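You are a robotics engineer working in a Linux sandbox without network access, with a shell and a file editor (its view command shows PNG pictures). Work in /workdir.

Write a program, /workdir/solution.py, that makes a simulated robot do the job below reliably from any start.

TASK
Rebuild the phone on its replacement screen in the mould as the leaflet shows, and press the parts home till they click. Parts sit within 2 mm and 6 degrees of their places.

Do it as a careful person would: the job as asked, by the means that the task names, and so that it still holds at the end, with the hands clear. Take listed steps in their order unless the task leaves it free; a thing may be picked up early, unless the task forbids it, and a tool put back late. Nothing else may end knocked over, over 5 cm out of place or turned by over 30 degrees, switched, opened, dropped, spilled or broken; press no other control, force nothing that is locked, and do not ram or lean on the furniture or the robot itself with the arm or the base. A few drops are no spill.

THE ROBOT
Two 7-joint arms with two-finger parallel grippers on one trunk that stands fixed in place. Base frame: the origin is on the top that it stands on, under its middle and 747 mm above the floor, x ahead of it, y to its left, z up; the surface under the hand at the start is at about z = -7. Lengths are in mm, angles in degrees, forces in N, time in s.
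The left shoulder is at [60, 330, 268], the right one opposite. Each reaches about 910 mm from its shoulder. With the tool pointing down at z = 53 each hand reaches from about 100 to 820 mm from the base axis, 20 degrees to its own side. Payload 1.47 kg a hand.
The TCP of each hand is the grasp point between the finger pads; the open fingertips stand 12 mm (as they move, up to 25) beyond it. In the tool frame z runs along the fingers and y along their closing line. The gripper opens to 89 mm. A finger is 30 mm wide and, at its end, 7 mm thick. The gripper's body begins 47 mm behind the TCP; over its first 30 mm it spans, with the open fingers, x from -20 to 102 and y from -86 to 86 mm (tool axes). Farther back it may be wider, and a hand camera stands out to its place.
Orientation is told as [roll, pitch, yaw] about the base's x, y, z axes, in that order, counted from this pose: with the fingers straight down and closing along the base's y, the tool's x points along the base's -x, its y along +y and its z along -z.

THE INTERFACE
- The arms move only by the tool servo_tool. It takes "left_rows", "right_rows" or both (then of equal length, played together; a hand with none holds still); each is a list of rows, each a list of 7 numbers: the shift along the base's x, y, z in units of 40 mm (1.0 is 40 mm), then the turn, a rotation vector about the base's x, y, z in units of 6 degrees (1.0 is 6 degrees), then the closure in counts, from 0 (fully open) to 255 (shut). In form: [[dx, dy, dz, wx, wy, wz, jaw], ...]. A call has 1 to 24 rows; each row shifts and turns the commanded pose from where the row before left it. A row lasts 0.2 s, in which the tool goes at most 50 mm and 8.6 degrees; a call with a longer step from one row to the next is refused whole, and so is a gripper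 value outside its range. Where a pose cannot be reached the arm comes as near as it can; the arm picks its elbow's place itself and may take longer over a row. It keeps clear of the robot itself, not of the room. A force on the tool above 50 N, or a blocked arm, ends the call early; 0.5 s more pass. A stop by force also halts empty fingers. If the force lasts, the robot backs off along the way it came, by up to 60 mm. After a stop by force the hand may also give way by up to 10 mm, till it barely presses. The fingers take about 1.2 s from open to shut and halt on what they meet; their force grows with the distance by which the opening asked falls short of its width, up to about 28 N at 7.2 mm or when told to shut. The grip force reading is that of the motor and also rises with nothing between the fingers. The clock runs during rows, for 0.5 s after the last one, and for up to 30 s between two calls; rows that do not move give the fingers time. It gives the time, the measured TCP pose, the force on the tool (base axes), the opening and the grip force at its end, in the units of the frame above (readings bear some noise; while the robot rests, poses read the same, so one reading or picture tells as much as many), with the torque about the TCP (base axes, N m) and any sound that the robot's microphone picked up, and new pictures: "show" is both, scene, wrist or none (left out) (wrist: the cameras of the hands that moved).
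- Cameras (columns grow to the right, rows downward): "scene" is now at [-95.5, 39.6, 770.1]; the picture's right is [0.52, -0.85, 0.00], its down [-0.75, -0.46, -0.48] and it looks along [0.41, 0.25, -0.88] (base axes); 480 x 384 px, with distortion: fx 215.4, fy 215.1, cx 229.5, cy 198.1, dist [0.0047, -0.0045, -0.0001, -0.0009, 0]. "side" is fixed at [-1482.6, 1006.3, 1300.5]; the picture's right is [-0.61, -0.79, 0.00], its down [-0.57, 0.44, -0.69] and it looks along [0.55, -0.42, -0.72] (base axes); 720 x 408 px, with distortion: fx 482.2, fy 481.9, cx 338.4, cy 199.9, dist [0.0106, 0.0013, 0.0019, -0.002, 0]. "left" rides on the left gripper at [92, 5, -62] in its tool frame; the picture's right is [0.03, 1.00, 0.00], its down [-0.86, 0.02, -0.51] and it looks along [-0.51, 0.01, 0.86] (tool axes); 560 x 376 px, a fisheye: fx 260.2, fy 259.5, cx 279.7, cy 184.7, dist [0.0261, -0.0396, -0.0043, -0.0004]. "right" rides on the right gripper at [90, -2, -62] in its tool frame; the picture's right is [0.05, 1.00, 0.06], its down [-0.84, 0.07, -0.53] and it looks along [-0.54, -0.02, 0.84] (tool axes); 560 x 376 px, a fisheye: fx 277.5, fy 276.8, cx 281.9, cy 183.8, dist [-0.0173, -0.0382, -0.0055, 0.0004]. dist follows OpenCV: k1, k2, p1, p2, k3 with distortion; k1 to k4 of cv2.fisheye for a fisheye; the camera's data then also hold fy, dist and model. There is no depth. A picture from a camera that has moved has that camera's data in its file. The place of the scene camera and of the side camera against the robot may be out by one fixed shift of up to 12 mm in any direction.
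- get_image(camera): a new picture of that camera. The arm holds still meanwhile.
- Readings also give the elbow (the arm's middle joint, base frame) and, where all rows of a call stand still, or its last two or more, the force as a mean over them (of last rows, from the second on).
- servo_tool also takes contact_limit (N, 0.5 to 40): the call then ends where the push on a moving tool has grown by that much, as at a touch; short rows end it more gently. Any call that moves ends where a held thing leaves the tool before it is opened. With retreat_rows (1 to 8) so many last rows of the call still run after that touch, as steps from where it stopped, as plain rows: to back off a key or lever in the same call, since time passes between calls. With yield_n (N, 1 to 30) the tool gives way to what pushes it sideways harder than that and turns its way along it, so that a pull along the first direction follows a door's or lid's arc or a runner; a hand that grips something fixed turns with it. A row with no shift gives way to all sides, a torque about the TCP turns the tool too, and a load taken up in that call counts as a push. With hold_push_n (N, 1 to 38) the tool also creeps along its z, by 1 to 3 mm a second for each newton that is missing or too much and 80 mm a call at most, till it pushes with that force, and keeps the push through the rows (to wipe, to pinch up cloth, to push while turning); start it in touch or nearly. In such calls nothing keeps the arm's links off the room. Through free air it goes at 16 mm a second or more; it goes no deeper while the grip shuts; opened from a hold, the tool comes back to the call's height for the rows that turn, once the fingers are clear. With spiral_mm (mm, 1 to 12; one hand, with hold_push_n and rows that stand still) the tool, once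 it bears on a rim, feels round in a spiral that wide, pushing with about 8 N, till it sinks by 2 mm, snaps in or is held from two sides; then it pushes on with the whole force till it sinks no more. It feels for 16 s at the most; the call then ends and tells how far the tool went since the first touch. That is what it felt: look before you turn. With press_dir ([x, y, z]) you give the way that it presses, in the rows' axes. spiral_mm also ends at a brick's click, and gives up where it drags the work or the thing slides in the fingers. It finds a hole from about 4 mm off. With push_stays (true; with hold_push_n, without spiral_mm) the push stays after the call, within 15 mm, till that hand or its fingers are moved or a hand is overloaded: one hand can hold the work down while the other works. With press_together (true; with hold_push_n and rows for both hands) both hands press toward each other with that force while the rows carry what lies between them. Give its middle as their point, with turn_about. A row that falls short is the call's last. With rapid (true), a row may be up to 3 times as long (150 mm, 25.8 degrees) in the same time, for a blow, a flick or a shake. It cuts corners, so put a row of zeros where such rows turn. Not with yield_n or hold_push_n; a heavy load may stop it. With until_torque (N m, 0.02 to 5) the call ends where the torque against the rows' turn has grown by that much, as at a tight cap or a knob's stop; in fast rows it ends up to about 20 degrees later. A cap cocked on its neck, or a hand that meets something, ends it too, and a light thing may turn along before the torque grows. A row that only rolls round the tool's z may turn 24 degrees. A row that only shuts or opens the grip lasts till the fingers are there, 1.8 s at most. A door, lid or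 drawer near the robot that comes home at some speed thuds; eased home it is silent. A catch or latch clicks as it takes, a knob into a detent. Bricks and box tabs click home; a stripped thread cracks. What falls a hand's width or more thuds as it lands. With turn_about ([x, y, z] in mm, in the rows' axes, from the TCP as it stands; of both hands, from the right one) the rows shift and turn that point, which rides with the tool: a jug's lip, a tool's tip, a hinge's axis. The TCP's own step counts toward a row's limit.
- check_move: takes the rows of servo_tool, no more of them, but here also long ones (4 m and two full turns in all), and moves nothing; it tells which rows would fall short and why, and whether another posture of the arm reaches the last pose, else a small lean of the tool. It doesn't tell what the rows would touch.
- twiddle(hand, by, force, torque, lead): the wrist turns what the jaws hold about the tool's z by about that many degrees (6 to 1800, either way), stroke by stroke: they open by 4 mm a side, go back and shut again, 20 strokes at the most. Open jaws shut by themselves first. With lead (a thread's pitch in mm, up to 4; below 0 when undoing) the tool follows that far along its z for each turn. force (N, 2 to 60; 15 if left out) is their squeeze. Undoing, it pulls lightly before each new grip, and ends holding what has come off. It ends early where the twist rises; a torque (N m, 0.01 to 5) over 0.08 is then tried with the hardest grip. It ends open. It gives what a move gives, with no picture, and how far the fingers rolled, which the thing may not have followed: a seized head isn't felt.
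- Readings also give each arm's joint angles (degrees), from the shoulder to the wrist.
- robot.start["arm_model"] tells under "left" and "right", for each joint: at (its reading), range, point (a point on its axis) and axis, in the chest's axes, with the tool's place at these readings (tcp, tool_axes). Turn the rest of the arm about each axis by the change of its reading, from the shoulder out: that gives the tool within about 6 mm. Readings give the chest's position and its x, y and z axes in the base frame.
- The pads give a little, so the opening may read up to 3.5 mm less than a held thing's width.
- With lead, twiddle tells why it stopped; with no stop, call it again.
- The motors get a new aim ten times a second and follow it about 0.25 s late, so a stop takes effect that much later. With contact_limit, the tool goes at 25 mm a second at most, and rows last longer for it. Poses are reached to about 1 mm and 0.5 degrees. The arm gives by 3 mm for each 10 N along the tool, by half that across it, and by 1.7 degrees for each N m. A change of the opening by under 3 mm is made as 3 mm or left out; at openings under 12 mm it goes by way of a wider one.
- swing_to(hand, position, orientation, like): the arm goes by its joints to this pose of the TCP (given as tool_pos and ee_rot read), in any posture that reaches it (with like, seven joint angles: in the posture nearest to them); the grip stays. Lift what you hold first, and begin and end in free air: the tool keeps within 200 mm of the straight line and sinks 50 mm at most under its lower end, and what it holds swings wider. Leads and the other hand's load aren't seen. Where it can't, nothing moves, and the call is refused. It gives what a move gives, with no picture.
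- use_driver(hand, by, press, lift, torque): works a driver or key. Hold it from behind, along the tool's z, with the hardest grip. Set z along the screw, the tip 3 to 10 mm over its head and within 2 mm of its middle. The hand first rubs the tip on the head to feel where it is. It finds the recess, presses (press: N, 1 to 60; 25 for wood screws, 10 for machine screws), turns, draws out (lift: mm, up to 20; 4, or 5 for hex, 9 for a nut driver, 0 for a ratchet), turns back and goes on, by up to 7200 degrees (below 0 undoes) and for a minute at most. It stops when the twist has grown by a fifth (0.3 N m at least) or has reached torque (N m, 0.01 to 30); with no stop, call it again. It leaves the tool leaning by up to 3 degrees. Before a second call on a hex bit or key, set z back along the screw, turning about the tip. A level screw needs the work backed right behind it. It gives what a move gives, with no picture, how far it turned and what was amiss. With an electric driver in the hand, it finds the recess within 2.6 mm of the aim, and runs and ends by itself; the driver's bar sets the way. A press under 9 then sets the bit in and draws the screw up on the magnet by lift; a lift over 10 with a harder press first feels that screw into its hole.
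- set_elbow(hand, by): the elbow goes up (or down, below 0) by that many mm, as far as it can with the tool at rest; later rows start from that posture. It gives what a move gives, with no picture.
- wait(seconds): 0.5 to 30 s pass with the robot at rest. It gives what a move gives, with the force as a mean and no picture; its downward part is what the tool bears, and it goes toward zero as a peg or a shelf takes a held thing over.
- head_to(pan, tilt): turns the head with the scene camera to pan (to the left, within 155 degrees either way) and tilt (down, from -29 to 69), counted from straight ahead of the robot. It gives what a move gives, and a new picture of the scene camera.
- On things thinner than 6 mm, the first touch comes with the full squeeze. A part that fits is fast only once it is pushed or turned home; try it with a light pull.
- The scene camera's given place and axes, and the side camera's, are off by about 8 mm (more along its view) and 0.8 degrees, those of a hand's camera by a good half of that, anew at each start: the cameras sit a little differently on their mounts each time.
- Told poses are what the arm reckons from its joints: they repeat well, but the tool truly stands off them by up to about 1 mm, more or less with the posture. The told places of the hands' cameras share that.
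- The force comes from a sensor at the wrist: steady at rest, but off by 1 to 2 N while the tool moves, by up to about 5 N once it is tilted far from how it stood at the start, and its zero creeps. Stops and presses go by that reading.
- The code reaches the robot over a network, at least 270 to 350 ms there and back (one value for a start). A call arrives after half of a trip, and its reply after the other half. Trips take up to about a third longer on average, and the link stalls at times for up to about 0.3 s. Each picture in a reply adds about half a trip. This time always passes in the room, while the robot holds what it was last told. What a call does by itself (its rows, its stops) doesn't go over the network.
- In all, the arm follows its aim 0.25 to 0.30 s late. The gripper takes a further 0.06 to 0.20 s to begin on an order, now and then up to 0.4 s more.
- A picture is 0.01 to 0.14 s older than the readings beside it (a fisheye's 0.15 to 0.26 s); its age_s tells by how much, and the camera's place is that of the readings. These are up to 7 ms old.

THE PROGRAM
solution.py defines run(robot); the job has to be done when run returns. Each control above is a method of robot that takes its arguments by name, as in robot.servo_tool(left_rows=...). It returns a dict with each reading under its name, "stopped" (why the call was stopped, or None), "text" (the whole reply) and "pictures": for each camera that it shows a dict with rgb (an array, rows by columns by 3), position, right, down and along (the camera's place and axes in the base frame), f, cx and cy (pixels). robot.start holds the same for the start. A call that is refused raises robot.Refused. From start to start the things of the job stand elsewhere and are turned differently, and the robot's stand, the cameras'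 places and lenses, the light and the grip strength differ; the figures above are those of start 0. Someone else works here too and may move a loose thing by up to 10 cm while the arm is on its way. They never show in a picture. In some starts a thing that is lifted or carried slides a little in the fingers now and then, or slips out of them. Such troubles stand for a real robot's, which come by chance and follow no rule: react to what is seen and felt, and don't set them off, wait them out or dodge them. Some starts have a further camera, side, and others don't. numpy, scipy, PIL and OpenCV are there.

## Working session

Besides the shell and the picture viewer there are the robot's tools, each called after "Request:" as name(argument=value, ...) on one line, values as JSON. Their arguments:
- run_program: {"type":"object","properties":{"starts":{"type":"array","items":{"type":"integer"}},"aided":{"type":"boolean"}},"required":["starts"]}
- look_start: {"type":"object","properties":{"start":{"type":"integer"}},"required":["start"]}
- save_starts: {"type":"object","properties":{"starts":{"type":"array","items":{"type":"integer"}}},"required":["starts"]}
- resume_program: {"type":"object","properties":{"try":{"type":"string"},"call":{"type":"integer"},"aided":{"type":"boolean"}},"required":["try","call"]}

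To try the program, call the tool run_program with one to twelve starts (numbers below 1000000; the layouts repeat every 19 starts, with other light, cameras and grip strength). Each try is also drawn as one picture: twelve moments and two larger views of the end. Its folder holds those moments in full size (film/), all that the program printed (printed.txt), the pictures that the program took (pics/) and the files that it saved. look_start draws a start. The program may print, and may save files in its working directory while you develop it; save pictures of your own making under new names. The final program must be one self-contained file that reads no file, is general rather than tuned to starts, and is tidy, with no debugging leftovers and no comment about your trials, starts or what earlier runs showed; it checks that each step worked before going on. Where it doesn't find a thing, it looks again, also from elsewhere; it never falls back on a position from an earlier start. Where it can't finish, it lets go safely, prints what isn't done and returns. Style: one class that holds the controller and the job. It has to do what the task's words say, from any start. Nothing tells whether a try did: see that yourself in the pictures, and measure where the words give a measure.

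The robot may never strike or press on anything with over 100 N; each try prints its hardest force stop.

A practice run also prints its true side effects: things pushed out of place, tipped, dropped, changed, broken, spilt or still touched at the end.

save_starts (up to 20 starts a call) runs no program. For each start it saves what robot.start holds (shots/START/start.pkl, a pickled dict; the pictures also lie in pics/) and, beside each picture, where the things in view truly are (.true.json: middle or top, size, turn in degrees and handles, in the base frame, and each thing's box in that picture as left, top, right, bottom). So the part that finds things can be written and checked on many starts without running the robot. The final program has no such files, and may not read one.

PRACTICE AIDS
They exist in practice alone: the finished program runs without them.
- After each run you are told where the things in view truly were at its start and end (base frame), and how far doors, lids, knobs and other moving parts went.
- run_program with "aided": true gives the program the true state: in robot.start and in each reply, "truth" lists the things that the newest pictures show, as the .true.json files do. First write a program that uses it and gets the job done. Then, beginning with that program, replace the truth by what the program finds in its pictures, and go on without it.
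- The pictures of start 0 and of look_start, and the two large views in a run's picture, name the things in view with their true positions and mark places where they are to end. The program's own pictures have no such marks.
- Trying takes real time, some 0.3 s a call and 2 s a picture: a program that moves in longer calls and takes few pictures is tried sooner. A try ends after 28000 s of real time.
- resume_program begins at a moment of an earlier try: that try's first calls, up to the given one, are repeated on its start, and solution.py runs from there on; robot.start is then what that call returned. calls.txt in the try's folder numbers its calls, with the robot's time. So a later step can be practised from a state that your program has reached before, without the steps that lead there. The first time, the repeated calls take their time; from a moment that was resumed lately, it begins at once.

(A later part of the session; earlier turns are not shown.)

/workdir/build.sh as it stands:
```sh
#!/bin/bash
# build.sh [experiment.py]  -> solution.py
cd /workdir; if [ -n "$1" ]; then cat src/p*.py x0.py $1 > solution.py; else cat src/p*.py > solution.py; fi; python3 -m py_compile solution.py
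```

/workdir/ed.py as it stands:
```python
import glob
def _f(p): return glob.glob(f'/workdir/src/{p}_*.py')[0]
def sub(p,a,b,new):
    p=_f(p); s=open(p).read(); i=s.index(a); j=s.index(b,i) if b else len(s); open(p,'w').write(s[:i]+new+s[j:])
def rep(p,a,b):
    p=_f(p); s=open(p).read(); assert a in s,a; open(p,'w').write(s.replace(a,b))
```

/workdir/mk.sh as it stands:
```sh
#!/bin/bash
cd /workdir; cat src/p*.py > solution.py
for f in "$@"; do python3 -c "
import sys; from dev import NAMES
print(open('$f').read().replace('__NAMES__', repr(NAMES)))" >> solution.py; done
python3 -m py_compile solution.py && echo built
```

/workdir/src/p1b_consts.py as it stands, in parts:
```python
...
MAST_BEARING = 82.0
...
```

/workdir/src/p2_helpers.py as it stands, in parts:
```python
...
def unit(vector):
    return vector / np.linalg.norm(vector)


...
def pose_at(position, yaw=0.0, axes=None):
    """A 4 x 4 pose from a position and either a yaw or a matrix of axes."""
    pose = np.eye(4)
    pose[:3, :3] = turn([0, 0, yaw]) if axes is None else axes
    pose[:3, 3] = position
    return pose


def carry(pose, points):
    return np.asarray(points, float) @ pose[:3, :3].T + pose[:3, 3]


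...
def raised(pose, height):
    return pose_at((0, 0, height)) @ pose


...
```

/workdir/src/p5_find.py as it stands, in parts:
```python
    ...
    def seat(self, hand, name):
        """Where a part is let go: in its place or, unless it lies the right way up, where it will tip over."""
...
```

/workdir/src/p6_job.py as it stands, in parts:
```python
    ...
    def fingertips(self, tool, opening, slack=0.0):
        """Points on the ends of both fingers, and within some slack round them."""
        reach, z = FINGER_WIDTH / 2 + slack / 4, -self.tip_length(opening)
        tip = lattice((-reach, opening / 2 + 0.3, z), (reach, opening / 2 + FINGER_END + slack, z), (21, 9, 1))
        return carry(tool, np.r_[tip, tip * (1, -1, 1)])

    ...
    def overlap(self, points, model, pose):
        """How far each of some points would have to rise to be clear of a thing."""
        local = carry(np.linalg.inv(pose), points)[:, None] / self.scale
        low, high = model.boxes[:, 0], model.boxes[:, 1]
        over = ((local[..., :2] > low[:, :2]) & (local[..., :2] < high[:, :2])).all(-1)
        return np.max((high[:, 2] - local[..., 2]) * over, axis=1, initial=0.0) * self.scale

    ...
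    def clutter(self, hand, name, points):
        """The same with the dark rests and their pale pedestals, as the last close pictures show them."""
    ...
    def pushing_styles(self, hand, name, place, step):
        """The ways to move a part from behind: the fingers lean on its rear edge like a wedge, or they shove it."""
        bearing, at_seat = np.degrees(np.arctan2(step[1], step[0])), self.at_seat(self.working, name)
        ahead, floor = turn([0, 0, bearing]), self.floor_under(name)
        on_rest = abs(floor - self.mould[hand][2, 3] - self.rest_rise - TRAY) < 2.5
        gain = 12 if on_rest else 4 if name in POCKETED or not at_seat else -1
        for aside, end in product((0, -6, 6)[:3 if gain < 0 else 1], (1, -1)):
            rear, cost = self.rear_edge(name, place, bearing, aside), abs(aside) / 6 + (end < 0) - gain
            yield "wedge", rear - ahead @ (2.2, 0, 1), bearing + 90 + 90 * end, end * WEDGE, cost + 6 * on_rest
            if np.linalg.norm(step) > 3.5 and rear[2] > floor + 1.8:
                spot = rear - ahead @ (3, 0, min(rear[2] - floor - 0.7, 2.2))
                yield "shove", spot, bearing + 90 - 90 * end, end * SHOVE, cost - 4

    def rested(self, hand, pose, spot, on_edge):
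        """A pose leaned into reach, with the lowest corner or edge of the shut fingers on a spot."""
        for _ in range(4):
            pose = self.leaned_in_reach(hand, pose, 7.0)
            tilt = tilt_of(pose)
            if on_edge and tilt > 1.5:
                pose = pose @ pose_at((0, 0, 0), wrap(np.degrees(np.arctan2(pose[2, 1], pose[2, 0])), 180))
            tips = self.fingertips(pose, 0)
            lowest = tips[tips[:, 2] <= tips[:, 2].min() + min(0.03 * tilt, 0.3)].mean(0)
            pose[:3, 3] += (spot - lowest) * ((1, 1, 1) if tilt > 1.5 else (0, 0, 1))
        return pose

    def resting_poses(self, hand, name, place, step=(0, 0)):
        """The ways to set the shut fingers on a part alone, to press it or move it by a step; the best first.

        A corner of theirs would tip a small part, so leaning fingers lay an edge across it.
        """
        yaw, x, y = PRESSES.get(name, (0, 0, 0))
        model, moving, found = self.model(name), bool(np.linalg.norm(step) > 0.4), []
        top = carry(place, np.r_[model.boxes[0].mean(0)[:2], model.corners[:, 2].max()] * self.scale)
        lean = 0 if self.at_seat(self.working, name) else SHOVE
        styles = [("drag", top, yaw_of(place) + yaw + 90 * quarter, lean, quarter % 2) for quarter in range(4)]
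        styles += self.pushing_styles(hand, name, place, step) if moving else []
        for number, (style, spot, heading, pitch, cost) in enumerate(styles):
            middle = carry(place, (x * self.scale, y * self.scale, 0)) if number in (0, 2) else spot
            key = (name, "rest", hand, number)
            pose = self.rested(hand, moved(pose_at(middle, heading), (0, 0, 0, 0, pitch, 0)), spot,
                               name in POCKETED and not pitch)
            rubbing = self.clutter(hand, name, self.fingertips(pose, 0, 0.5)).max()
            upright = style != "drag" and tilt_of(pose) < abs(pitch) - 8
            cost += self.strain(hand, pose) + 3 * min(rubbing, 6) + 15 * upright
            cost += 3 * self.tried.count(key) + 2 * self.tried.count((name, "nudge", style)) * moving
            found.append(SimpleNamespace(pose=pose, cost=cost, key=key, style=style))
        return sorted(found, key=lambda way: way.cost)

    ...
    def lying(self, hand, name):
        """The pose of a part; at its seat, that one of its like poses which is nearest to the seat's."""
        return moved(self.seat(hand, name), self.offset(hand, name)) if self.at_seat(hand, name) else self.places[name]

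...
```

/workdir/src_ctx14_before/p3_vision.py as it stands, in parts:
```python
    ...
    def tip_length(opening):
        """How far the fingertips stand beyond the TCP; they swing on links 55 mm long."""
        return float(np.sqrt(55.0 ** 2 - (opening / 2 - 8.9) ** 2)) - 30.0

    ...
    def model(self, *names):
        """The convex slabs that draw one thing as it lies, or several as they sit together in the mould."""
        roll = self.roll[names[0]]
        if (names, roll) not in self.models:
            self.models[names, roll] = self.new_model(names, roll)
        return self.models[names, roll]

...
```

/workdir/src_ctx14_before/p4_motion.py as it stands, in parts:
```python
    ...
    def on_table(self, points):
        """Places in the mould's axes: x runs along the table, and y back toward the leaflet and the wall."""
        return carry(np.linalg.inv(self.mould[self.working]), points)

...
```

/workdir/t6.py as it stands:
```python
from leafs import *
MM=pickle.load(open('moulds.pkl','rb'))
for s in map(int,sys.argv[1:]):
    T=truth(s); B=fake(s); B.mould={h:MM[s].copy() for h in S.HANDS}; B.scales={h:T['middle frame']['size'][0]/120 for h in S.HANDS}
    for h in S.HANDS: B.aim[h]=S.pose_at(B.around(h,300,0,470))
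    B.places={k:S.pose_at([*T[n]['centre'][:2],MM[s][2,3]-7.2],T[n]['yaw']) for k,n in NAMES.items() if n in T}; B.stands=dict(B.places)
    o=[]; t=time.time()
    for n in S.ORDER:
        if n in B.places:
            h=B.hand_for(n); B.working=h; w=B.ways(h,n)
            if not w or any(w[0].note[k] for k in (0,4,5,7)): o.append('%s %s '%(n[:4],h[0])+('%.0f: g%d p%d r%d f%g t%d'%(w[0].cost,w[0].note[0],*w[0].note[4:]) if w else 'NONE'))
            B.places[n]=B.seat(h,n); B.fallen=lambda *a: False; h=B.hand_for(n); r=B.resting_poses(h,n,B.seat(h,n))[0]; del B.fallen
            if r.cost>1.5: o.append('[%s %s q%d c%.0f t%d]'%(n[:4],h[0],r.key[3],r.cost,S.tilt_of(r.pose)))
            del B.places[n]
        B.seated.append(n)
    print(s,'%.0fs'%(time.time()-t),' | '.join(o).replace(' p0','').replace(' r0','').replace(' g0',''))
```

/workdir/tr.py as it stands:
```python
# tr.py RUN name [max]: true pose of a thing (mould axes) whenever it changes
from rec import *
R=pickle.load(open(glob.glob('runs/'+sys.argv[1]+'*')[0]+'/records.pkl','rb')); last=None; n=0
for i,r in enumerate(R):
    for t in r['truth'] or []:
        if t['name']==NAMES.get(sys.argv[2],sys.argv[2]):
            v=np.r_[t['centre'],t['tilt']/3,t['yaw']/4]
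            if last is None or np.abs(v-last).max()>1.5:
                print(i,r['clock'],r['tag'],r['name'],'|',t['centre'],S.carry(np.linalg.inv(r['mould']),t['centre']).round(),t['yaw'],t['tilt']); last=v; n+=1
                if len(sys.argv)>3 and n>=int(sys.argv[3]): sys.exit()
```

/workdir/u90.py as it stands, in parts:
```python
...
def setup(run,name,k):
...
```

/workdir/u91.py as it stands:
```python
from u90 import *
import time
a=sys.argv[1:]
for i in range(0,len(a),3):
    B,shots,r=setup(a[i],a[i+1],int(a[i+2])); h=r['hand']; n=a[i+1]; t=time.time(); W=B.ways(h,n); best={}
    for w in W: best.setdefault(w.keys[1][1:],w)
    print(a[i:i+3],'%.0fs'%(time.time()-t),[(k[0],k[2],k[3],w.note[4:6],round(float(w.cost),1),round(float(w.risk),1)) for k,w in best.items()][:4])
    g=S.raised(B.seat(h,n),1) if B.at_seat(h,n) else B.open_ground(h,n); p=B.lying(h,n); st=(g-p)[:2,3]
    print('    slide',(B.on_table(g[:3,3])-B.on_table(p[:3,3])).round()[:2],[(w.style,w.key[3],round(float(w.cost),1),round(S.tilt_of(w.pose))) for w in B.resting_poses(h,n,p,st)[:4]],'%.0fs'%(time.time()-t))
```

Request:
resume_program(try="071_start4003", call=372, aided=true)

```text
start 4003: the program crashed; ended at 1430 s after 111 calls; force stops 0; side effects: none; picture: runs/072_start4003/film.png
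truly, at the start (base frame, mm): replacement screen middle [257.0, 383.0, 6.0], turned -7.0 degrees; small earpiece middle [219.0, -52.0, 8.0], turned -85.0 degrees; coin motor middle [224.0, -108.0, 8.0], turned -71.0 degrees; middle frame middle [234.0, 484.0, 7.0], turned 17.0 degrees; green main board middle [298.0, -17.0, 8.0], turned -85.0 degrees; square camera middle [305.0, -113.0, 9.0], turned -63.0 degrees; blue socket board middle [210.0, 68.0, 8.0], turned -67.0 degrees; black loudspeaker middle [211.0, 10.0, 8.0], turned -74.0 degrees; flat battery middle [292.0, 70.0, 9.0], turned -90.0 degrees; steel shield middle [303.0, -67.0, 8.0], turned 86.0 degrees; blue rear cover middle [207.0, 578.0, 4.0], turned -164.0 degrees; leaflet middle [470.0, 100.0, 118.0], turned -86.0 degrees; component rest middle [257.0, -15.0, -1.0], turned -85.0 degrees; shell rest middle [234.0, 479.0, -2.0], turned -76.0 degrees
truly, at the end (base frame, mm): replacement screen middle [187.0, 232.0, 14.0], turned -93.0 degrees; small earpiece middle [184.0, 179.0, 18.0], turned -93.0 degrees; middle frame middle [187.0, 232.0, 17.0], turned -93.0 degrees; green main board middle [185.0, 191.0, 18.0], turned -92.0 degrees; square camera middle [201.0, 181.0, 19.0], turned -93.0 degrees; blue socket board middle [195.0, 280.0, 18.0], turned -90.0 degrees; black loudspeaker middle [211.0, 10.0, 8.0], turned -74.0 degrees; flat battery middle [292.0, 70.0, 9.0], turned -90.0 degrees; steel shield middle [303.0, -67.0, 8.0], turned 86.0 degrees; blue rear cover middle [207.0, 577.0, 4.0], turned -164.0 degrees; shell rest middle [235.0, 479.0, -2.0], turned -76.0 degrees; component rest middle [257.0, -15.0, -1.0], turned -85.0 degrees; leaflet middle [470.0, 100.0, 118.0],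 turned -86.0 degrees
experiment: ['failed', 'nudged', 'nudged', 'failed', 'nudged', 'nudged', 'failed', 'nudged', 'nudged', 'pressed']
```

```bash
cd /workdir && cat lg.sh; W=190 ./lg.sh 072 | head -50
```

```text
#!/bin/bash
# lg.sh RUN [from-part] [to-part]   env W=width, N=max lines per part
f=$(ls -d /workdir/runs/$1)/log.txt
sed -E 's/ +\| [0-9.]+ (stopped: )?touch.*//; s/ +\| [0-9.]+ / |/; s/  +/ /g; s/\[ /[/g; s/ \]/]/g; s/off guess //; s/(^| |\[|-)0\./\1./g; s/locate [a-z ]*(l|r)(eft|ight)/L \1/; s/stopped in row [0-9]+ \([a-z]+ hand\): //; s/; the commanded.*//; s/ \(the readings.*//; s/Trying again/TA/; s/ phone \[[^]]*\]//; s/, /,/g; s/last look/ll/' $f | grep -v '^\s*$' | grep -v 'can: row 1$\|^ elbow' | awk -v a="== $2" -v b="== $3" -v n=${N:-1000} 'BEGIN{p=(a=="== ")} /^==/{k=0} b!="== "&&index($0,b)==1{if(p)exit} a!="== "&&index($0,a)==1{p=1} p&&k++<n' | cut -c1-${W:-150}ls: cannot access '/workdir/runs/072': No such file or directory
sed: can't read /log.txt: No such file or directory
```

```bash
cd /workdir && W=190 ./lg.sh 072_start4003 | head -50; grep "^truly\|coin" runs/071_start4003/printed.txt | cut -c1-100; python3 tr.py 071_start4003 motor 4
```

```text
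== socket board 1154.0
 L r {0: .83,180: .2} 6 [-.1 -.4 -.3 1.7 -6.3 .1] z 5.06
 offset [4.58 1.76 1.7 .87 -6.51 -13.99]
 rest ('right',7) .9 touch 22 -.37 shove slid [-7.1 -.6 -.] [-7.5 -1.1 .7 -.] [-.2 -1. .5]
 L r {0: .85,180: .18} 4 [4.4 1.8 .6 .4 -6.5 -13.] z 4.91
 offset [4.02 1.77 1.56 .39 -6.53 -12.98]
 rest ('right',2) 2.2 touch 18 -.26 drag slid [3.3 -2.8 12.3] [4. -2.4 -.6 12.5] [.5 -1.4 3.2]
 L r {0: .86,180: .19} 4 [3.9 1.8 .4 .1 -7. -13.2] z 4.78
 offset [4.06 1.69 1.42 .1 -6.96 -13.21]
 way right (1,180,0,0,-15,0,7.4,15) 23.7 risk 12.8 r 624 626
 ll .84 1.0 [-.06 -.56 -.03] down 4.4 grip True [.38 .11 4.34] 17.5 16.5 [-.2 -.7 .6] lifted .0 [. -.1 -.3]
TA: the fingers missed the socket board.
 L r {0: .83,180: .23} 6 [.6 -. .3 .9 -6.9 .1] z 5.05
 offset [4.76 1.51 1.69 .1 -6.96 -13.14]
 rest ('right',7) 3.3 touch 23 .16 shove slid [-7.1 -.6 -.] [-7.2 -.5 .7 -.] [-.2 -1.1 .4]
 L r {0: .84,180: .16} 4 [4.2 1.4 .7 .4 -6.7 -12.] z 5.09
 offset [4.18 1.47 1.73 .35 -6.67 -12.04]
 rest ('right',4) 4.0 touch 25 -3.35 wedge slid [-5.6 -. .] [-3.4 .3 .1 -.2] [. -.7 .6]
 L r {0: .85,180: .18} 4 [4.2 1.1 .3 -.4 -7.6 -8.1] z 4.72
 offset [4.14 1.11 1.36 -.36 -7.57 -8.06]
 way right (1,180,0,0,-21,0,4.2,21) 23.9 risk 12.8 r 625 625
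 ll .81 1.0 [-.21 -.46 -.12] down 3.6 grip True [.62 .63 3.56] 17.5 15.5 [.1 -.6 .4] lifted .0 [.1 .1 -.1]
TA: the fingers missed the socket board.
 L r {0: .84,180: .22} 6 [.1 -. .5 . -8.7 .] z 5.15
 offset [4.18 1.13 1.79 -.57 -8.71 -7.98]
 rest ('right',2) 4.2 touch 18 -.7 drag slid [2.6 -4.5 7.6] [1.7 -3.6 .4 7.8] [1.3 -2.4 4.5]
 L r {0: .83,180: .18} 4 [4.2 1. .9 -.5 -7.4 -7.6] z 5.27
 offset [4.27 .92 1.9 -.5 -7.36 -7.66]
 rest ('right',7) 5.9 touch 25 -.77 shove slid [-6.4 -.6 -.] [-6.6 -.6 1.3 -.] [-.2 -.9 .4]
 L r {0: .81,180: .14} 4 [-. .6 .6 -. . 4.3] z 5.01
 offset [-.14 .45 1.64 . -. 4.43]
 rest ('right',2) 2.3 touch 19 .96 drag |heard: snap
pressed [-. -1. 25.] [.24 -.68 -1.14] True
4 180.9 survey None | [224.0, -108.0, 8.0] [338.  54.  -4.] -71.0 0
72 1697.7 again motor | [213.0, -109.0, -1.0] [340.  41. -14.] -92.0 180
74 1762.7 locate motor | [215.0, -109.0, -1.0] [340.  43. -14.] -92.0 180
76 1853.2 locate motor | [216.0, -84.0, -1.0] [315.  43. -14.] -94.0 180
```

```bash
cd /workdir && python3 - <<'E'
from ed import *
rep('p6','''            rubbing = self.clutter(hand, name, self.fingertips(pose, 0, 0.5)).max()
''','''            if style == "shove":
                pose = self.closed_up(name, pose, np.r_[unit(step), 0])
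            rubbing = self.clutter(hand, name, self.fingertips(pose, 0, 0.5)).max()
''')
rep('p6','''    def rested(self''','''    def closed_up(self, name, pose, ahead):
        """A pose of the shut fingers, moved along a direction till they stand just short of a part."""
        tips, gaps = self.fingertips(pose, 0), np.arange(-6, 12, 0.5)
        meets = [self.overlap(tips + gap * ahead, self.model(name), self.places[name]).max() > 0.3 for gap in gaps]
        return pose_at((gaps[np.argmax(meets)] - 3) * any(meets) * ahead) @ pose

    def rested(self''')
E
python3 u91.py 071_start4003 "socket board" 1 071_start4001 earpiece 1 | grep slide; ./mk.sh e_r.py
```

```text
    slide [-5. -2.] [('shove', 7, 1.1, 22), ('shove', 5, 1.4, 22), ('shove', 11, 2.1, 22), ('drag', 2, 2.2, 18)] 3s
    slide [ 0. 25.] [('shove', 5, -5.8, 18), ('shove', 7, -4.8, 18), ('drag', 0, 2.4, 18), ('drag', 1, 3.7, 14)] 7s
built
```

Request:
resume_program(try="071_start4003", call=372, aided=true)

```text
start 4003: the program crashed; ended at 1433 s after 111 calls; force stops 0; side effects: none; picture: runs/073_start4003/film.png
truly, at the start (base frame, mm): replacement screen middle [257.0, 383.0, 6.0], turned -7.0 degrees; small earpiece middle [219.0, -52.0, 8.0], turned -85.0 degrees; coin motor middle [224.0, -108.0, 8.0], turned -71.0 degrees; middle frame middle [234.0, 484.0, 7.0], turned 17.0 degrees; green main board middle [298.0, -17.0, 8.0], turned -85.0 degrees; square camera middle [305.0, -113.0, 9.0], turned -63.0 degrees; blue socket board middle [210.0, 68.0, 8.0], turned -67.0 degrees; black loudspeaker middle [211.0, 10.0, 8.0], turned -74.0 degrees; flat battery middle [292.0, 70.0, 9.0], turned -90.0 degrees; steel shield middle [303.0, -67.0, 8.0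], turned 86.0 degrees; blue rear cover middle [207.0, 578.0, 4.0], turned -164.0 degrees; leaflet middle [470.0, 100.0, 118.0], turned -86.0 degrees; component rest middle [257.0, -15.0, -1.0], turned -85.0 degrees; shell rest middle [234.0, 479.0, -2.0], turned -76.0 degrees
truly, at the end (base frame, mm): replacement screen middle [186.0, 232.0, 14.0], turned -93.0 degrees; small earpiece middle [184.0, 180.0, 18.0], turned -93.0 degrees; middle frame middle [186.0, 232.0, 17.0], turned -93.0 degrees; green main board middle [185.0, 192.0, 18.0], turned -92.0 degrees; square camera middle [201.0, 181.0, 19.0], turned -93.0 degrees; blue socket board middle [194.0, 276.0, 19.0], turned -99.0 degrees; black loudspeaker middle [211.0, 10.0, 8.0], turned -74.0 degrees; flat battery middle [292.0, 70.0, 9.0], turned -90.0 degrees; steel shield middle [303.0, -67.0, 8.0], turned 86.0 degrees; blue rear cover middle [207.0, 577.0, 4.0], turned -164.0 degrees; shell rest middle [235.0, 479.0, -2.0], turned -76.0 degrees; component rest middle [257.0, -15.0, -1.0], turned -85.0 degrees; leaflet middle [470.0, 100.0, 118.0], turned -86.0 degrees
experiment: ['failed', 'nudged', 'nudged', 'failed', 'nudged', 'nudged', 'failed', 'nudged', 'nudged', 'failed']
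```

Request:
resume_program(try="071_start4001", call=272, aided=true)

```text
start 4001: the program crashed; ended at 1054 s after 63 calls; force stops 0; side effects: none; picture: runs/074_start4001/film.png
truly, at the start (base frame, mm): replacement screen middle [253.0, 456.0, 9.0], turned 7.0 degrees; small earpiece middle [138.0, 29.0, 9.0], turned 52.0 degrees; coin motor middle [117.0, -31.0, 9.0], turned 90.0 degrees; middle frame middle [250.0, 540.0, 9.0], turned 2.0 degrees; green main board middle [225.0, 28.0, 8.0], turned -97.0 degrees; square camera middle [195.0, -68.0, 10.0], turned -106.0 degrees; blue socket board middle [161.0, 99.0, 8.0], turned 48.0 degrees; black loudspeaker middle [181.0, 157.0, 9.0], turned 94.0 degrees; flat battery middle [260.0, 117.0, 9.0], turned 65.0 degrees; steel shield middle [215.0, -17.0, 8.0], turned 59.0 degrees; blue rear cover middle [241.0, 636.0, 6.0], turned 8.0 degrees; leaflet middle [493.0, 313.0, 125.0], turned -85.0 degrees; component rest middle [190.0, 51.0, 0.0], turned -109.0 degrees; shell rest middle [247.0, 542.0, 0.0], turned -84.0 degrees
truly, at the end (base frame, mm): replacement screen middle [231.0, 311.0, 16.0], turned -89.0 degrees; small earpiece middle [232.0, 259.0, 20.0], turned 94.0 degrees; coin motor middle [116.0, -30.0, 9.0], turned 90.0 degrees; middle frame middle [231.0, 311.0, 19.0], turned -89.0 degrees; green main board middle [232.0, 271.0, 20.0], turned -88.0 degrees; square camera middle [249.0, 261.0, 21.0], turned 1.0 degrees; blue socket board middle [160.0, 100.0, 8.0], turned 48.0 degrees; black loudspeaker middle [180.0, 157.0, 9.0], turned 94.0 degrees; flat battery middle [259.0, 117.0, 9.0], turned 65.0 degrees; steel shield middle [214.0, -17.0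, 8.0], turned 59.0 degrees; blue rear cover middle [241.0, 636.0, 6.0], turned 8.0 degrees; component rest middle [189.0, 51.0, 0.0], turned -109.0 degrees; leaflet middle [493.0, 313.0, 125.0], turned -85.0 degrees; shell rest middle [247.0, 542.0, 0.0], turned -84.0 degrees
experiment: home
```

```bash
cd /workdir && W=150 ./lg.sh 073_start4003 | grep "rest\|offset"; W=150 ./lg.sh 074_start4001 | grep "rest\|way\| L"; python3 rv.py 073 60 3 3 0:0 0:1 1:0 >/dev/null; grep -n "socket board" -A8 src/p1_models.py | head -12;  grep -n '"frame"' -A14 src/p1_models.py | head -24
```

```text
 offset [4.54 1.81 1.66 .67 -6.79 -14.15]
 rest ('right',7) 1.1 touch 22 .43 shove slid [-7.1 -.6 -.] [-7.9 .1 1.9 -.] [.4 -1. 1.3]
 offset [4.39 1.24 1.62 .05 -7.6 -9.55]
 rest ('right',2) 2.2 touch 18 -.63 drag slid [2.6 -3.9 9.1] [3. -3.5 -.2 8.9] [1.2 -1.2 2.8]
 offset [4.42 1.1 1.69 -.27 -8.14 -9.33]
 offset [4.71 1.02 1.6 .04 -7.84 -9.54]
 rest ('right',7) 4.0 touch 25 .68 shove slid [-6.9 -.7 -.] [-6.6 -.8 1.8 -.] [. -1.2 .7]
 offset [3.95 .92 1.57 -.36 -7.35 -8.4]
 rest ('right',2) 4.2 touch 18 -.78 drag slid [2.3 -4.4 8.] [2.4 -5. .5 8.] [.7 -1.7 3.2]
 offset [3.97 .7 1.37 -.96 -8.15 -8.08]
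 offset [4.04 .76 1.77 -.83 -9.21 -7.87]
 rest ('right',4) 5.1 touch 25 -2.56 wedge slid [-5.3 . -.] [-1.5 .4 .1 -.] [.4 -1. .]
 offset [4.56 .52 1.89 -.91 -9.91 -6.84]
 rest ('right',2) 6.2 touch 18 -.69 drag slid [1.5 -5.3 6.5] [1.4 -5.6 1.3 6.3] [.5 -2.2 4.6]
 offset [4.66 .35 1.35 -.8 -8.78 -6.47]
 L r 180 {0: .29,90: .74,180: .89} 18 [-.2 .1 .1 . -. -.6] z -21.46
 way right (0,180,0,0,6,0,.6,6) 15.5 risk 12.4 r 569 637
 rest ('right',5) -5.8 touch 18 .33 shove slid [26. -.1 .] [25.3 .5 8.1 .] [-.1 .5 .2]
 L r 180 {0: .26,90: .73,180: .89} 17 [-2.5 .6 -.2 . -. -21.7] z -21.49
 way right (0,180,9,0,0,0,.1,0) .8 risk .0 r 563 624
 L r {0: .85,90: .52,180: .55} 17 [8.4 -.3 3.3 . -. .4] z -11.71
 way right (1,0,9,0,0,0,6.9,3) 4.7 risk .0 r 638 605
 L r {0: .85,90: -.05,180: .31} 6 [-.4 .1 -.2 -. . 3.7] z 4.01
 rest ('right',2) 1.0 touch 9 1.03 drag pressed [-. -1. 8.] [.63 -.12 .73] False
 L r {0: .87,90: .2,180: .3} 6 [-.1 -.1 -.3 -. . -.4] z 3.72
80:    "socket board": [
81-        ("blue", -8.6, 8.6, -17.4, 17.4, 0, 1.2, 0.7),
82-        ("steel", -8.8, -1, -10.5, -1.6, 1.2, 2.1, 0),
83-        ("black", 3, 6.8, 2.4, 12.4, 1.2, 1.9, 0),
84-        ("gold", 3.8, 6, 2.9, 11.8, 1.9, 1.9, 0),
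85-        ("label", -3.3, -1.7, 9.1, 10.1, 1.2, 1.2, 0),
86-        ("label", -6.5, -4.9, 5.7, 6.7, 1.2, 1.2, 0),
87-        ("label", -3.3, -1.7, 2.2, 3.2, 1.2, 1.2, 0),
88-    ],
36:    "frame": [
37-        ("black", -60, 60, -28.5, 28.5, 0, 1.2, 7.5),
38-        ("steel", -59, 59, -27.5, 27.5, 1.2, 1.2, 6.5),
39-        ("grey", -25, 5.6, 9.4, 18.6, 1.2, 1.2, 0),
40-        ("grey", -28.9, 1.8, -18.6, -9.4, 1.2, 1.2, 0),
41-        ("amber", -35.8, 22.3, -3.3, 3.3, 1.2, 1.2, 0),
42-        ("black", -60, 60, -28.5, 28.5, 1.2, 3.2, 7.5, 1.0),
43-        ("black", -37.7, -36.5, -26, 26, 1.2, 3.5, 0),
44-        ("black", 22.9, 24.1, -26, 26, 1.2, 3.5, 0),
45-        ("black", -36.5, -24.5, 24, 25, 1.2, 3.5, 0),
46-        ("black", -36.5, -24.5, -25, -24, 1.2, 3.5, 0),
47-        ("black", 10.8, 22.9, 24, 25, 1.2, 3.5, 0),
48-        ("black", 10.8, 22.9, -25, -24, 1.2, 3.5, 0),
49-        ("black", -53.2, -40.4, -26.4, -13.6, 1.2, 2.9, 6.4, 0.8),
50-        ("black", -56.5, -38.9, -12.8, -12, 1.2, 2.9, 0),
```

View /workdir/v/a.png

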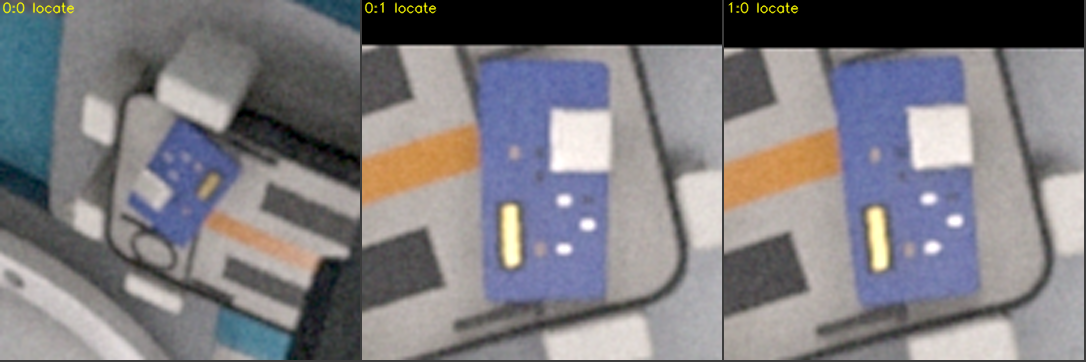

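```bash
cd /workdir && grep -h -B1 -A1 "shove" runs/072_start4003/log.txt runs/073_start4003/log.txt | grep -v "locate\|offset\|^--" | cut -c1-170; cat > u96.py <<'E'
from u90 import *
B,shots,r=setup('071_start4003','socket board',1); h=r['hand']; n='socket board'
g=S.raised(B.seat(h,n),1); p=B.lying(h,n); st=(g-p)[:2,3]
print(B.on_table(S.carry(p,np.array([[x,y,1.2] for x in(-8.6,8.6) for y in(-17.4,17.4)]))).round(1))
for w in B.resting_poses(h,n,p,st)[:3]:
    z=-B.tip_length(0); print(w.style,w.key,B.on_table(S.carry(w.pose,np.array([[x,y,z] for x in(-15,15) for y in(-7,7)]))).round(1).tolist())
E
python3 u96.py
```

```text
  rest ('right', 7) 0.9  touch 22 -0.37 shove slid [-7.1 -0.6 -0. ] [-7.5 -1.1  0.7 -0. ] [-0.2 -1.   0.5]
  rest ('right', 7) 3.3  touch 23 0.16 shove slid [-7.1 -0.6 -0. ] [-7.2 -0.5  0.7 -0. ] [-0.2 -1.1  0.4]
  rest ('right', 7) 5.9  touch 25 -0.77 shove slid [-6.4 -0.6 -0. ] [-6.6 -0.6  1.3 -0. ] [-0.2 -0.9  0.4]
  rest ('right', 7) 1.1  touch 22 0.43 shove slid [-7.1 -0.6 -0. ] [-7.9  0.1  1.9 -0. ] [ 0.4 -1.   1.3]
  rest ('right', 7) 4.0  touch 25 0.68 shove slid [-6.9 -0.7 -0. ] [-6.6 -0.8  1.8 -0. ] [ 0.  -1.2  0.7]
[[-56.2  -7.1   5.1]
 [-47.9  26.6   6.1]
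 [-39.7 -11.3   7. ]
 [-31.3  22.5   8. ]]
shove ('socket board', 'rest', 'right', 7) [[-27.3, 0.2, 10.5], [-30.8, 12.9, 5.9], [0.5, 10.0, 16.1], [-3.0, 22.7, 11.4]]
shove ('socket board', 'rest', 'right', 5) [[-3.0, 22.7, 11.4], [0.5, 10.0, 16.1], [-30.8, 12.9, 5.9], [-27.3, 0.2, 10.5]]
shove ('socket board', 'rest', 'right', 11) [[-25.6, 7.1, 10.1], [-29.2, 19.9, 5.7], [2.1, 17.0, 16.0], [-1.5, 29.8, 11.6]]
```

```bash
cd /workdir && python3 - <<'E'
from ed import *
rep('p6','''                spot = rear - ahead @ (3, 0, min(rear[2] - floor - 0.7, 2.2))
''','''                spot = rear - ahead @ (3, 0, rear[2] - floor - 0.6)
''')
E
python3 u96.py | tail -3; ./mk.sh e_r.py
```

```text
shove ('socket board', 'rest', 'right', 7) [[-27.3, 0.2, 9.0], [-30.8, 12.9, 4.3], [0.5, 10.0, 14.5], [-3.0, 22.7, 9.9]]
shove ('socket board', 'rest', 'right', 5) [[-3.0, 22.7, 9.9], [0.5, 10.0, 14.5], [-30.8, 12.9, 4.3], [-27.3, 0.2, 9.0]]
shove ('socket board', 'rest', 'right', 11) [[-25.1, 7.3, 8.7], [-28.7, 20.1, 4.3], [2.6, 17.2, 14.6], [-1.0, 30.0, 10.2]]
built
```

Request:
resume_program(try="071_start4003", call=372, aided=true)

```text
start 4003: the program crashed; ended at 1274 s after 50 calls; force stops 0; side effects: none; picture: runs/075_start4003/film.png
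truly, at the start (base frame, mm): replacement screen middle [257.0, 383.0, 6.0], turned -7.0 degrees; small earpiece middle [219.0, -52.0, 8.0], turned -85.0 degrees; coin motor middle [224.0, -108.0, 8.0], turned -71.0 degrees; middle frame middle [234.0, 484.0, 7.0], turned 17.0 degrees; green main board middle [298.0, -17.0, 8.0], turned -85.0 degrees; square camera middle [305.0, -113.0, 9.0], turned -63.0 degrees; blue socket board middle [210.0, 68.0, 8.0], turned -67.0 degrees; black loudspeaker middle [211.0, 10.0, 8.0], turned -74.0 degrees; flat battery middle [292.0, 70.0, 9.0], turned -90.0 degrees; steel shield middle [303.0, -67.0, 8.0], turned 86.0 degrees; blue rear cover middle [207.0, 578.0, 4.0], turned -164.0 degrees; leaflet middle [470.0, 100.0, 118.0], turned -86.0 degrees; component rest middle [257.0, -15.0, -1.0], turned -85.0 degrees; shell rest middle [234.0, 479.0, -2.0], turned -76.0 degrees
truly, at the end (base frame, mm): small earpiece middle [184.0, 180.0, 18.0], turned -93.0 degrees; coin motor middle [224.0, -108.0, 8.0], turned -71.0 degrees; middle frame middle [186.0, 232.0, 17.0], turned -93.0 degrees; green main board middle [185.0, 192.0, 18.0], turned -93.0 degrees; square camera middle [201.0, 181.0, 19.0], turned -93.0 degrees; blue socket board middle [195.0, 280.0, 18.0], turned -95.0 degrees; black loudspeaker middle [211.0, 10.0, 8.0], turned -74.0 degrees; flat battery middle [292.0, 70.0, 9.0], turned -90.0 degrees; steel shield middle [303.0, -67.0, 8.0], turned 86.0 degrees; blue rear cover middle [207.0, 577.0, 4.0], turned -164.0 degrees; leaflet middle [470.0, 100.0, 118.0], turned -86.0 degrees; shell rest middle [235.0, 479.0, -2.0], turned -76.0 degrees; component rest middle [257.0, -15.0, -1.0], turned -85.0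 degrees
experiment: home
```

Request:
resume_program(try="071_start3995", call=346, aided=true)

```text
start 3995: the program crashed; ended at 2246 s after 252 calls; force stops 0; side effects: none; picture: runs/076_start3995/film.png
truly, at the start (base frame, mm): replacement screen middle [309.0, 432.0, 8.0], turned -177.0 degrees; middle frame middle [318.0, 529.0, 9.0], turned 6.0 degrees; green main board middle [261.0, -50.0, 8.0], turned -112.0 degrees; square camera middle [224.0, -151.0, 10.0], turned 70.0 degrees; blue socket board middle [214.0, 83.0, 8.0], turned 59.0 degrees; black loudspeaker middle [187.0, 23.0, 9.0], turned -116.0 degrees; flat battery middle [298.0, 45.0, 9.0], turned 58.0 degrees; steel shield middle [243.0, -102.0, 8.0], turned -84.0 degrees; blue rear cover middle [315.0, 612.0, 6.0], turned -178.0 degrees; leaflet middle [623.0, 277.0, 116.0], turned -93.0 degrees; component rest middle [220.0, -26.0, 0.0], turned -112.0 degrees; shell rest middle [315.0, 526.0, 0.0], turned -94.0 degrees; battery carton middle [659.0, 673.0, 86.0], turned -59.0 degrees; battery carton middle [655.0, 681.0, 49.0], turned -65.0 degrees
truly, at the end (base frame, mm): replacement screen middle [325.0, 266.0, 15.0], turned -93.0 degrees; small earpiece middle [206.0, 39.0, 0.0], turned -107.0 degrees; coin motor middle [138.0, -102.0, 9.0], turned -98.0 degrees; middle frame middle [325.0, 266.0, 18.0], turned -93.0 degrees; green main board middle [323.0, 227.0, 19.0], turned -94.0 degrees; square camera middle [339.0, 216.0, 20.0], turned -95.0 degrees; blue socket board middle [215.0, 83.0, 8.0], turned 59.0 degrees; black loudspeaker middle [187.0, 23.0, 9.0], turned -117.0 degrees; flat battery middle [297.0, 46.0, 9.0], turned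 58.0 degrees; steel shield middle [242.0, -102.0, 8.0], turned -85.0 degrees; blue rear cover middle [315.0, 612.0, 6.0], turned -178.0 degrees; component rest middle [219.0, -26.0, 0.0], turned -112.0 degrees; leaflet middle [623.0, 277.0, 116.0], turned -93.0 degrees
experiment: ['failed', 'failed', 'failed', 'looked', 'looked', 'looked', 'failed', 'failed', 'looked', 'slid']
```

Request:
resume_program(try="071_start3992", call=315, aided=true)

```text
start 3992: the program crashed; ended at 1578 s after 147 calls; force stops 0; side effects: none; picture: runs/077_start3992/film.png
truly, at the start (base frame, mm): replacement screen middle [301.0, -339.0, 12.0], turned -173.0 degrees; small earpiece middle [330.0, 107.0, 13.0], turned 45.0 degrees; coin motor middle [325.0, 224.0, 13.0], turned 41.0 degrees; middle frame middle [308.0, -434.0, 12.0], turned -173.0 degrees; green main board middle [247.0, 149.0, 12.0], turned 36.0 degrees; square camera middle [380.0, 153.0, 14.0], turned -117.0 degrees; blue socket board middle [280.0, 60.0, 12.0], turned 19.0 degrees; black loudspeaker middle [229.0, 6.0, 13.0], turned 71.0 degrees; flat battery middle [170.0, 77.0, 14.0], turned 47.0 degrees; steel shield middle [284.0, 188.0, 12.0], turned 33.0 degrees; blue rear cover middle [317.0, -525.0, 9.0], turned -176.0 degrees; component rest middle [271.0, 113.0, 4.0], turned 45.0 degrees; battery carton middle [583.0, 223.0, 90.0], turned -98.0 degrees; leaflet middle [599.0, -155.0, 123.0], turned -90.0 degrees; shell rest middle [307.0, -429.0, 3.0], turned 95.0 degrees; battery carton middle [584.0, 232.0, 52.0], turned -104.0 degrees
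truly, at the end (base frame, mm): replacement screen middle [277.0, -144.0, 18.0], turned -89.0 degrees; small earpiece middle [206.0, -78.0, -3.0], turned 100.0 degrees; coin motor middle [325.0, 224.0, 13.0], turned 41.0 degrees; middle frame middle [277.0, -144.0, 21.0], turned -89.0 degrees; green main board middle [277.0, -184.0, 22.0], turned -90.0 degrees; square camera middle [294.0, -194.0, 23.0], turned 1.0 degrees; blue socket board middle [280.0, 60.0, 12.0], turned 19.0 degrees; black loudspeaker middle [235.0, 6.0, 13.0], turned 71.0 degrees; flat battery middle [170.0, 77.0, 14.0], turned 47.0 degrees; steel shield middle [284.0, 188.0, 12.0], turned 33.0 degrees; blue rear cover middle [317.0, -525.0, 9.0], turned -176.0 degrees; component rest middle [271.0, 113.0, 4.0], turned 45.0 degrees; shell rest middle [307.0, -429.0, 3.0], turned 95.0 degrees; leaflet middle [599.0, -155.0, 123.0], turned -90.0 degrees
experiment: ['failed', 'laid in', 'looked', 'looked', 'slid', 'slid', 'looked', 'looked', 'slid', 'looked']
```

```bash
cd /workdir && W=150 ./lg.sh 075_start4003 | grep "rest\|offset"; for r in 076_start3995 077_start3992; do echo $r; W=140 ./lg.sh $r | grep "rest\|way\| L\| ll"; done
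```

```text
 offset [4.61 1.79 1.8 .9 -6.51 -14.1]
 rest ('right',7) 1.1 touch 22 -.18 shove slid [-7.1 -.6 .] [-7.1 -.5 .9 -.1] [.2 -3.5 1.3]
 offset [.05 .75 1.59 .01 .01 10.26]
 rest ('right',2) 2.3 touch 19 -.57 drag slid [1.1 -1.7 -9.7] [.3 -1.1 .8 -10.] [1.1 -.1 2.9]
 offset [.07 .79 1.5 .01 . -2.03]
 rest ('right',4) 4.0 touch 25 -1.25 wedge slid [-2.3 -. -.] [-2.2 -.1 -.3 .] [.7 .3 2.1]
 offset [.07 .23 1.34 . . -2.04]
 rest ('right',2) 2.3 touch 19 1.02 drag |heard: snap
 offset [.1 .7 .8 . . -1.89]
076_start3995
 L r {0: .94,90: .3,180: .03} 6 [.1 .2 .5 -. -. -.1] z -15.74
 way right (0,0,-5,0,0,0,4.5,0) 2.6 risk .0 r 305 603
 ll .87 1.0 [-.14 .09 -.08] down 1.6 grip True [.65 -.75 1.69] 7.0 6.8 [-1.1 1.1 .5] snag 1.5 [.1 .8 -3.1] grip True [.36 -.53 2.49] 7.0 6.4
 L r {0: .94,90: .18,180: -.01} 6 [.2 -.1 -.2 -. -. -.] z -15.97
 way right (0,0,-9,0,0,0,4.5,0) 3.9 risk .0 r 305 601
 ll .88 1.0 [-.05 .37 .02] down 1.6 grip True [-.58 -.11 1.52] 7.0 6.8 [-1.1 1.4 -.1] lifted 6.8 [-.1 -.1 -.1]
 L l 180 {0: -.15,90: .49,180: .55} 14 [-23.5 -1.8 7.9 . . .9] z -7.7
 L l 90 {0: -.18,90: .5,180: .53} 14 [-12.6 -1.3 4.2 -. -. .9] z -11.41
 L l 180 {0: -.29,90: .21,180: .53} 14 [8.1 -5.5 -4.1 1.1 4.8 -2.1] z -20.33
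 L l 90 {0: -.14,90: .63,180: .54} 14 [4.3 -20.4 -3.3 -. . -178.4] z -19.08
 way left (0,180,-13,0,0,0,.4,35) 5.3 risk .0 r 360 272
 ll .57 1.0 [.49 -. -.01] down 4.9 grip True [.03 -.41 4.91] 13.4 .0 [.9 .9 .1] lifted .0 [. -.2 .]
 L l 90 {0: -.2,90: .66,180: .31} 14 [. .8 .5 . . 179.5] z -18.62
 way left (0,0,0,0,21,0,4.3,14) 10.3 risk .0 r 353 270
 ll .89 1.0 [.47 . -.] down 3.2 grip True [-1.38 .26 2.93] 13.4 .0 [.8 .7 .6] lifted .0 [-.1 -.2 .]
 L l 90 {0: -.24,90: .76,180: .52} 14 [.1 -.9 -.1 . -. -1.] z -18.74
 L l 180 {0: -.1,90: .5,180: .66} 14 [-5.4 -2.3 9.1 -. . -3.2] z -6.09
 way left (0,0,0,0,0,0,.1,0) 12.6 risk 12.4 r 360 250
 rest ('left',6) 4.3 touch 25 1.95 wedge slid [24. -.1 .] [24.3 -1.4 -12.2 -.] [1.5 1.4 -.6]
077_start3992
 L r 180 {0: .24,90: .75,180: .86} 18 [-.1 -. -.3 -. -. .1] z -21.89
 way right (0,180,-17,180,0,0,.1,0) 3.2 risk 2.0 r 392 305
 ll .87 1.0 [-.21 -.32 .02] down 1.4 grip True [.26 .22 1.38] 7.0 6.9 [-.5 .8 .1] lifted 6.9 [-.3 -.4 -.2]
 L r 90 {0: .28,90: .52,180: .34} 18 [1.6 -1.4 1.7 8.9 1.6 3.6] z -13.16
 L r 180 {0: .28,90: .09,180: .32} 17 [5.8 -2.1 17.9 -9.6 2.3 178.8] z 3.17
 L r 90 {0: .15,90: .62,180: .57} 16 [-1.3 3.2 4.6 -. -. 4.7] z -10.65
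 way right (0,0,13,0,0,0,.4,35) 17.9 risk 12.6 r 375 287
 rest ('right',4) 3.6 touch 25 2.02 wedge slid [-24. .1 .] [-23.6 -.5 -11.5 -.1] [-.5 1.2 -.3]
 L r 90 {0: .13,90: .61,180: .58} 16 [20. -6.2 .9 -. . 176.8] z -9.77
 way right (0,0,13,0,0,0,.4,35) 17.9 risk 12.6 r 381 287
 rest ('right',4) 2.1 touch 25 1.2 wedge slid [-16.8 -. .] [-16.9 .2 -8.4 .] [-.3 1.1 -.3]
 L r 180 {0: .15,90: .62,180: .8} 18 [-26.9 -4.6 3.4 6.2 22. -175.6] z -6.44
 L r 180 {0: .15,90: .65,180: .7} 21 [-.3 .2 -.6 -16.2 8.5 3.4] z -7.04
 L r 180 {0: .18,90: .06,180: .56} 18 [14.2 -11. -1.3 . -. -38.3] z 3.91
 way right (0,180,-9,0,0,0,.1,0) 11.5 risk 10.8 r 280 298
 rest ('right',4) -1.0 touch 25 .09 wedge slid [-24.1 -.1 .] [-24.3 -.6 -11.1 .] [-.6 .9 .3]
 L r 180 {0: .2,90: .17,180: .67} 18 [22. -13. -.4 . . 2.5] z 3.54
```

```bash
cd /workdir
cat final.sh; ./final.sh; cat src/p0_head.py; sed -n 1,35p src/p1_models.py; sed -n 1,99p src/p2_helpers.py
```

```text
#!/bin/bash
# final.sh -> solution.py without DEV lines
cd /workdir; cat src/p*.py | grep -v '# DEV$' > solution.py; python3 -m py_compile solution.py && echo built $(wc -l < solution.py) lines
awk 'length > 120 {print FILENAME": "FNR": "length}' solution.py; grep -n "DEV\|pickle\|open(\|truth" solution.py; python3 lint.py
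built 1885 lines
stored never read {None}
undefined set()
2 prints
"""Rebuilds a phone in its mould, part by part, as the leaflet shows.

Things are found by matching drawn models of them against the pictures of the
hand cameras. Lengths are in mm, angles in degrees and forces in N.
"""
import re
from contextlib import suppress
from itertools import product
from types import SimpleNamespace

import cv2
import numpy as np
from scipy.spatial.transform import Rotation

COLOURS = {
    "plate": (123, 124, 127), "white": (176, 167, 160), "orange": (203, 107, 60), "steel": (138, 133, 127),
    "black": (30, 29, 30), "grey": (43, 42, 42), "rest": (50, 49, 52), "label": (178, 173, 172),
    "print": (105, 101, 99), "amber": (172, 100, 28), "green": (45, 77, 56), "copper": (125, 85, 58),
    "gold": (145, 117, 58), "brass": (108, 86, 40), "blue": (40, 49, 108), "cover": (44, 51, 87),
    "navy": (41, 47, 60), "lens": (33, 49, 82), "red": (126, 49, 41), "yellow": (167, 132, 41),
}
SHAPES = {
    "mould": [
        ("plate", -84.3, 84.3, -49.8, 49.8, -20, -12, 5),
        ("label", -30, 30, -47.5, -40.6, -12, -12, 0),
        ("print", -27.5, 27.5, -45.3, -42.8, -12, -12, 0),
        ("steel", -79, -73, -44.6, -38.6, -12, -11, 3),
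        ("steel", -79, -73, 38.6, 44.6, -12, -11, 3),
        ("steel", 73, 79, -44.6, -38.6, -12, -11, 3),
        ("steel", 73, 79, 38.6, 44.6, -12, -11, 3),
        ("grey", -53.9, 53.9, -21.3, 21.3, -12, 0, 0),
        ("white", -52, -37.6, 29.2, 36.4, -12, 7.2, 1),
        ("white", -52, -37.6, -36.4, -29.2, -12, 7.2, 1),
        ("white", -67.8, -60.6, 11, 22.4, -12, 7.2, 1),
        ("white", -67.8, -60.6, -22.4, -11, -12, 7.2, 1),
        ("orange", 37.6, 52, 29.2, 36.4, -12, 7.2, 1),
        ("orange", 37.6, 52, -36.4, -29.2, -12, 7.2, 1),
        ("orange", 60.6, 67.8, 11, 22.4, -12, 7.2, 1),
        ("orange", 60.6, 67.8, -22.4, -11, -12, 7.2, 1),
    ],
    "screen": [
        ("black", -60, 60, -28.5, 28.5, 0, 1.6, 7.5),
        ("steel", -59.7, 59.7, -28.2, 28.2, 1.6, 2.1, 7.2),
        ("grey", -57.3, -50.7, -19.3, 19.3, 2.1, 2.1, 0),
        ("amber", -53, 21, -16.4, -7.5, 2.1, 2.1, 0),
        ("grey", 21, 28.5, -17.3, -7, 2.1, 2.1, 0),
        ("label", -9.5, 19, 6.5, 21, 2.1, 2.1, 0),
        ("print", -5.7, 14.5, 9.5, 18.3, 2.1, 2.1, 0),
    ],


def wrap(angle, period=360.0):
    return (angle + period / 2) % period - period / 2


def unit(vector):
    return vector / np.linalg.norm(vector)


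def turn(rotation_vector):
    return Rotation.from_rotvec(rotation_vector, degrees=True).as_matrix()


def pose_at(position, yaw=0.0, axes=None):
    """A 4 x 4 pose from a position and either a yaw or a matrix of axes."""
    pose = np.eye(4)
    pose[:3, :3] = turn([0, 0, yaw]) if axes is None else axes
    pose[:3, 3] = position
    return pose


def carry(pose, points):
    return np.asarray(points, float) @ pose[:3, :3].T + pose[:3, 3]


def yaw_of(pose):
    return float(np.degrees(np.arctan2(pose[1, 0] - pose[0, 1], pose[0, 0] + pose[1, 1])))


def tilt_of(pose):
    return float(np.degrees(np.arccos(np.clip(pose[2, 2], -1, 1))))


def between(start, end):
    """The shift and the rotation vector that take one pose to another, in the axes of the first."""
    step = np.linalg.inv(start) @ end
    return np.r_[step[:3, 3], Rotation.from_matrix(step[:3, :3]).as_rotvec(degrees=True)]


def moved(pose, twist):
    return pose @ pose_at(twist[:3], axes=turn(twist[3:6]))


def raised(pose, height):
    return pose_at((0, 0, height)) @ pose


def levelled(pose):
    return pose_at(pose[:3, 3], yaw_of(pose))


def apart(first, second):
    """The distance between two places, seen from above."""
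    return float(np.hypot(first[0] - second[0], first[1] - second[1]))


def blur(image, sigma):
    return cv2.GaussianBlur(image, (0, 0), sigma)


def contrasts(image, vivid):
    """Brightness and two colour contrasts, the latter with a weight."""
    mix = np.array([[0.33, 0.34, 0.33], [0.8, -0.8, 0.0], [-0.35, -0.35, 0.7]]) * [[1], [vivid], [vivid]]
    return cv2.transform(image.astype(np.float32), mix)


def matte(image, level):
    """Colours less the white that they hold beyond a level, as glare does."""
    return image - np.maximum(np.min(image, axis=-1, keepdims=True) - level, 0)


def tones(image, vivid):
    """Contrasts on a scale that treats dark and bright things alike."""
    return contrasts(np.sqrt(np.maximum(image, 0) + 4), vivid)


def changes(now, then):
    """Where a picture shows colours that an earlier one from the same place did not show close by."""
    now, then = (tones(blur(image, 1.0), 3.0) for image in (now, then))
    return np.maximum(cv2.erode(then, None) - now, now - cv2.dilate(then, None)).max(-1) > 0.9


def off_colour(first, second, vivid):
    """What it counts against a match that two mean tones differ."""
    return 0.1 * np.maximum(np.abs(first - second) / np.float32([2, 0.4 * vivid, 0.4 * vivid]) - 1, 0).sum(-1)


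def agreement(cross, first, second):
    """The correlation of two patterns from their product and their energies; less where one is much stronger."""
    return 1.1 * cross / np.sqrt((first + 0.1 * second) * (second + 0.1 * first) + 1e-6)


def outline(x0, x1, y0, y1, radius):
    """The corners of a rectangle with rounded corners."""
    radius = min(radius, (x1 - x0) / 2, (y1 - y0) / 2)
    centres = [(x1 - radius, y1 - radius), (x0 + radius, y1 - radius),
               (x0 + radius, y0 + radius), (x1 - radius, y0 + radius)]
    arc = np.linspace(0, np.pi / 2, 1 if radius <= 0 else 3 if radius < 2 else 6)
```

```bash
cd /workdir && ./build.sh && python3 smoke.py | cut -c1-50 && python3 t6.py 3 && ./final.sh && cp solution.py final_b.py && cp -r src src_final_b
```

```text
053_start1034 main board 0 -> laid in | locate mai
053_start1034 camera 1 -> pressed | locate camera 
053_start1034 camera 3 -> pressed | locate camera 
053_start1031 camera 1 -> nudged | locate camera r
053_start1034 camera 8 -> looked | locate camera r
053_start1030 motor 0 -> the fingers missed the mo
053_start1030 motor 2 -> laid in | locate motor ri
053_start1031 motor 0 -> looked | locate motor lef
053_start1031 motor 0 -> laid in | locate motor le
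3 11s fram l 1: g2 f0 t0
built 1885 lines
stored never read {None}
undefined set()
2 prints
```

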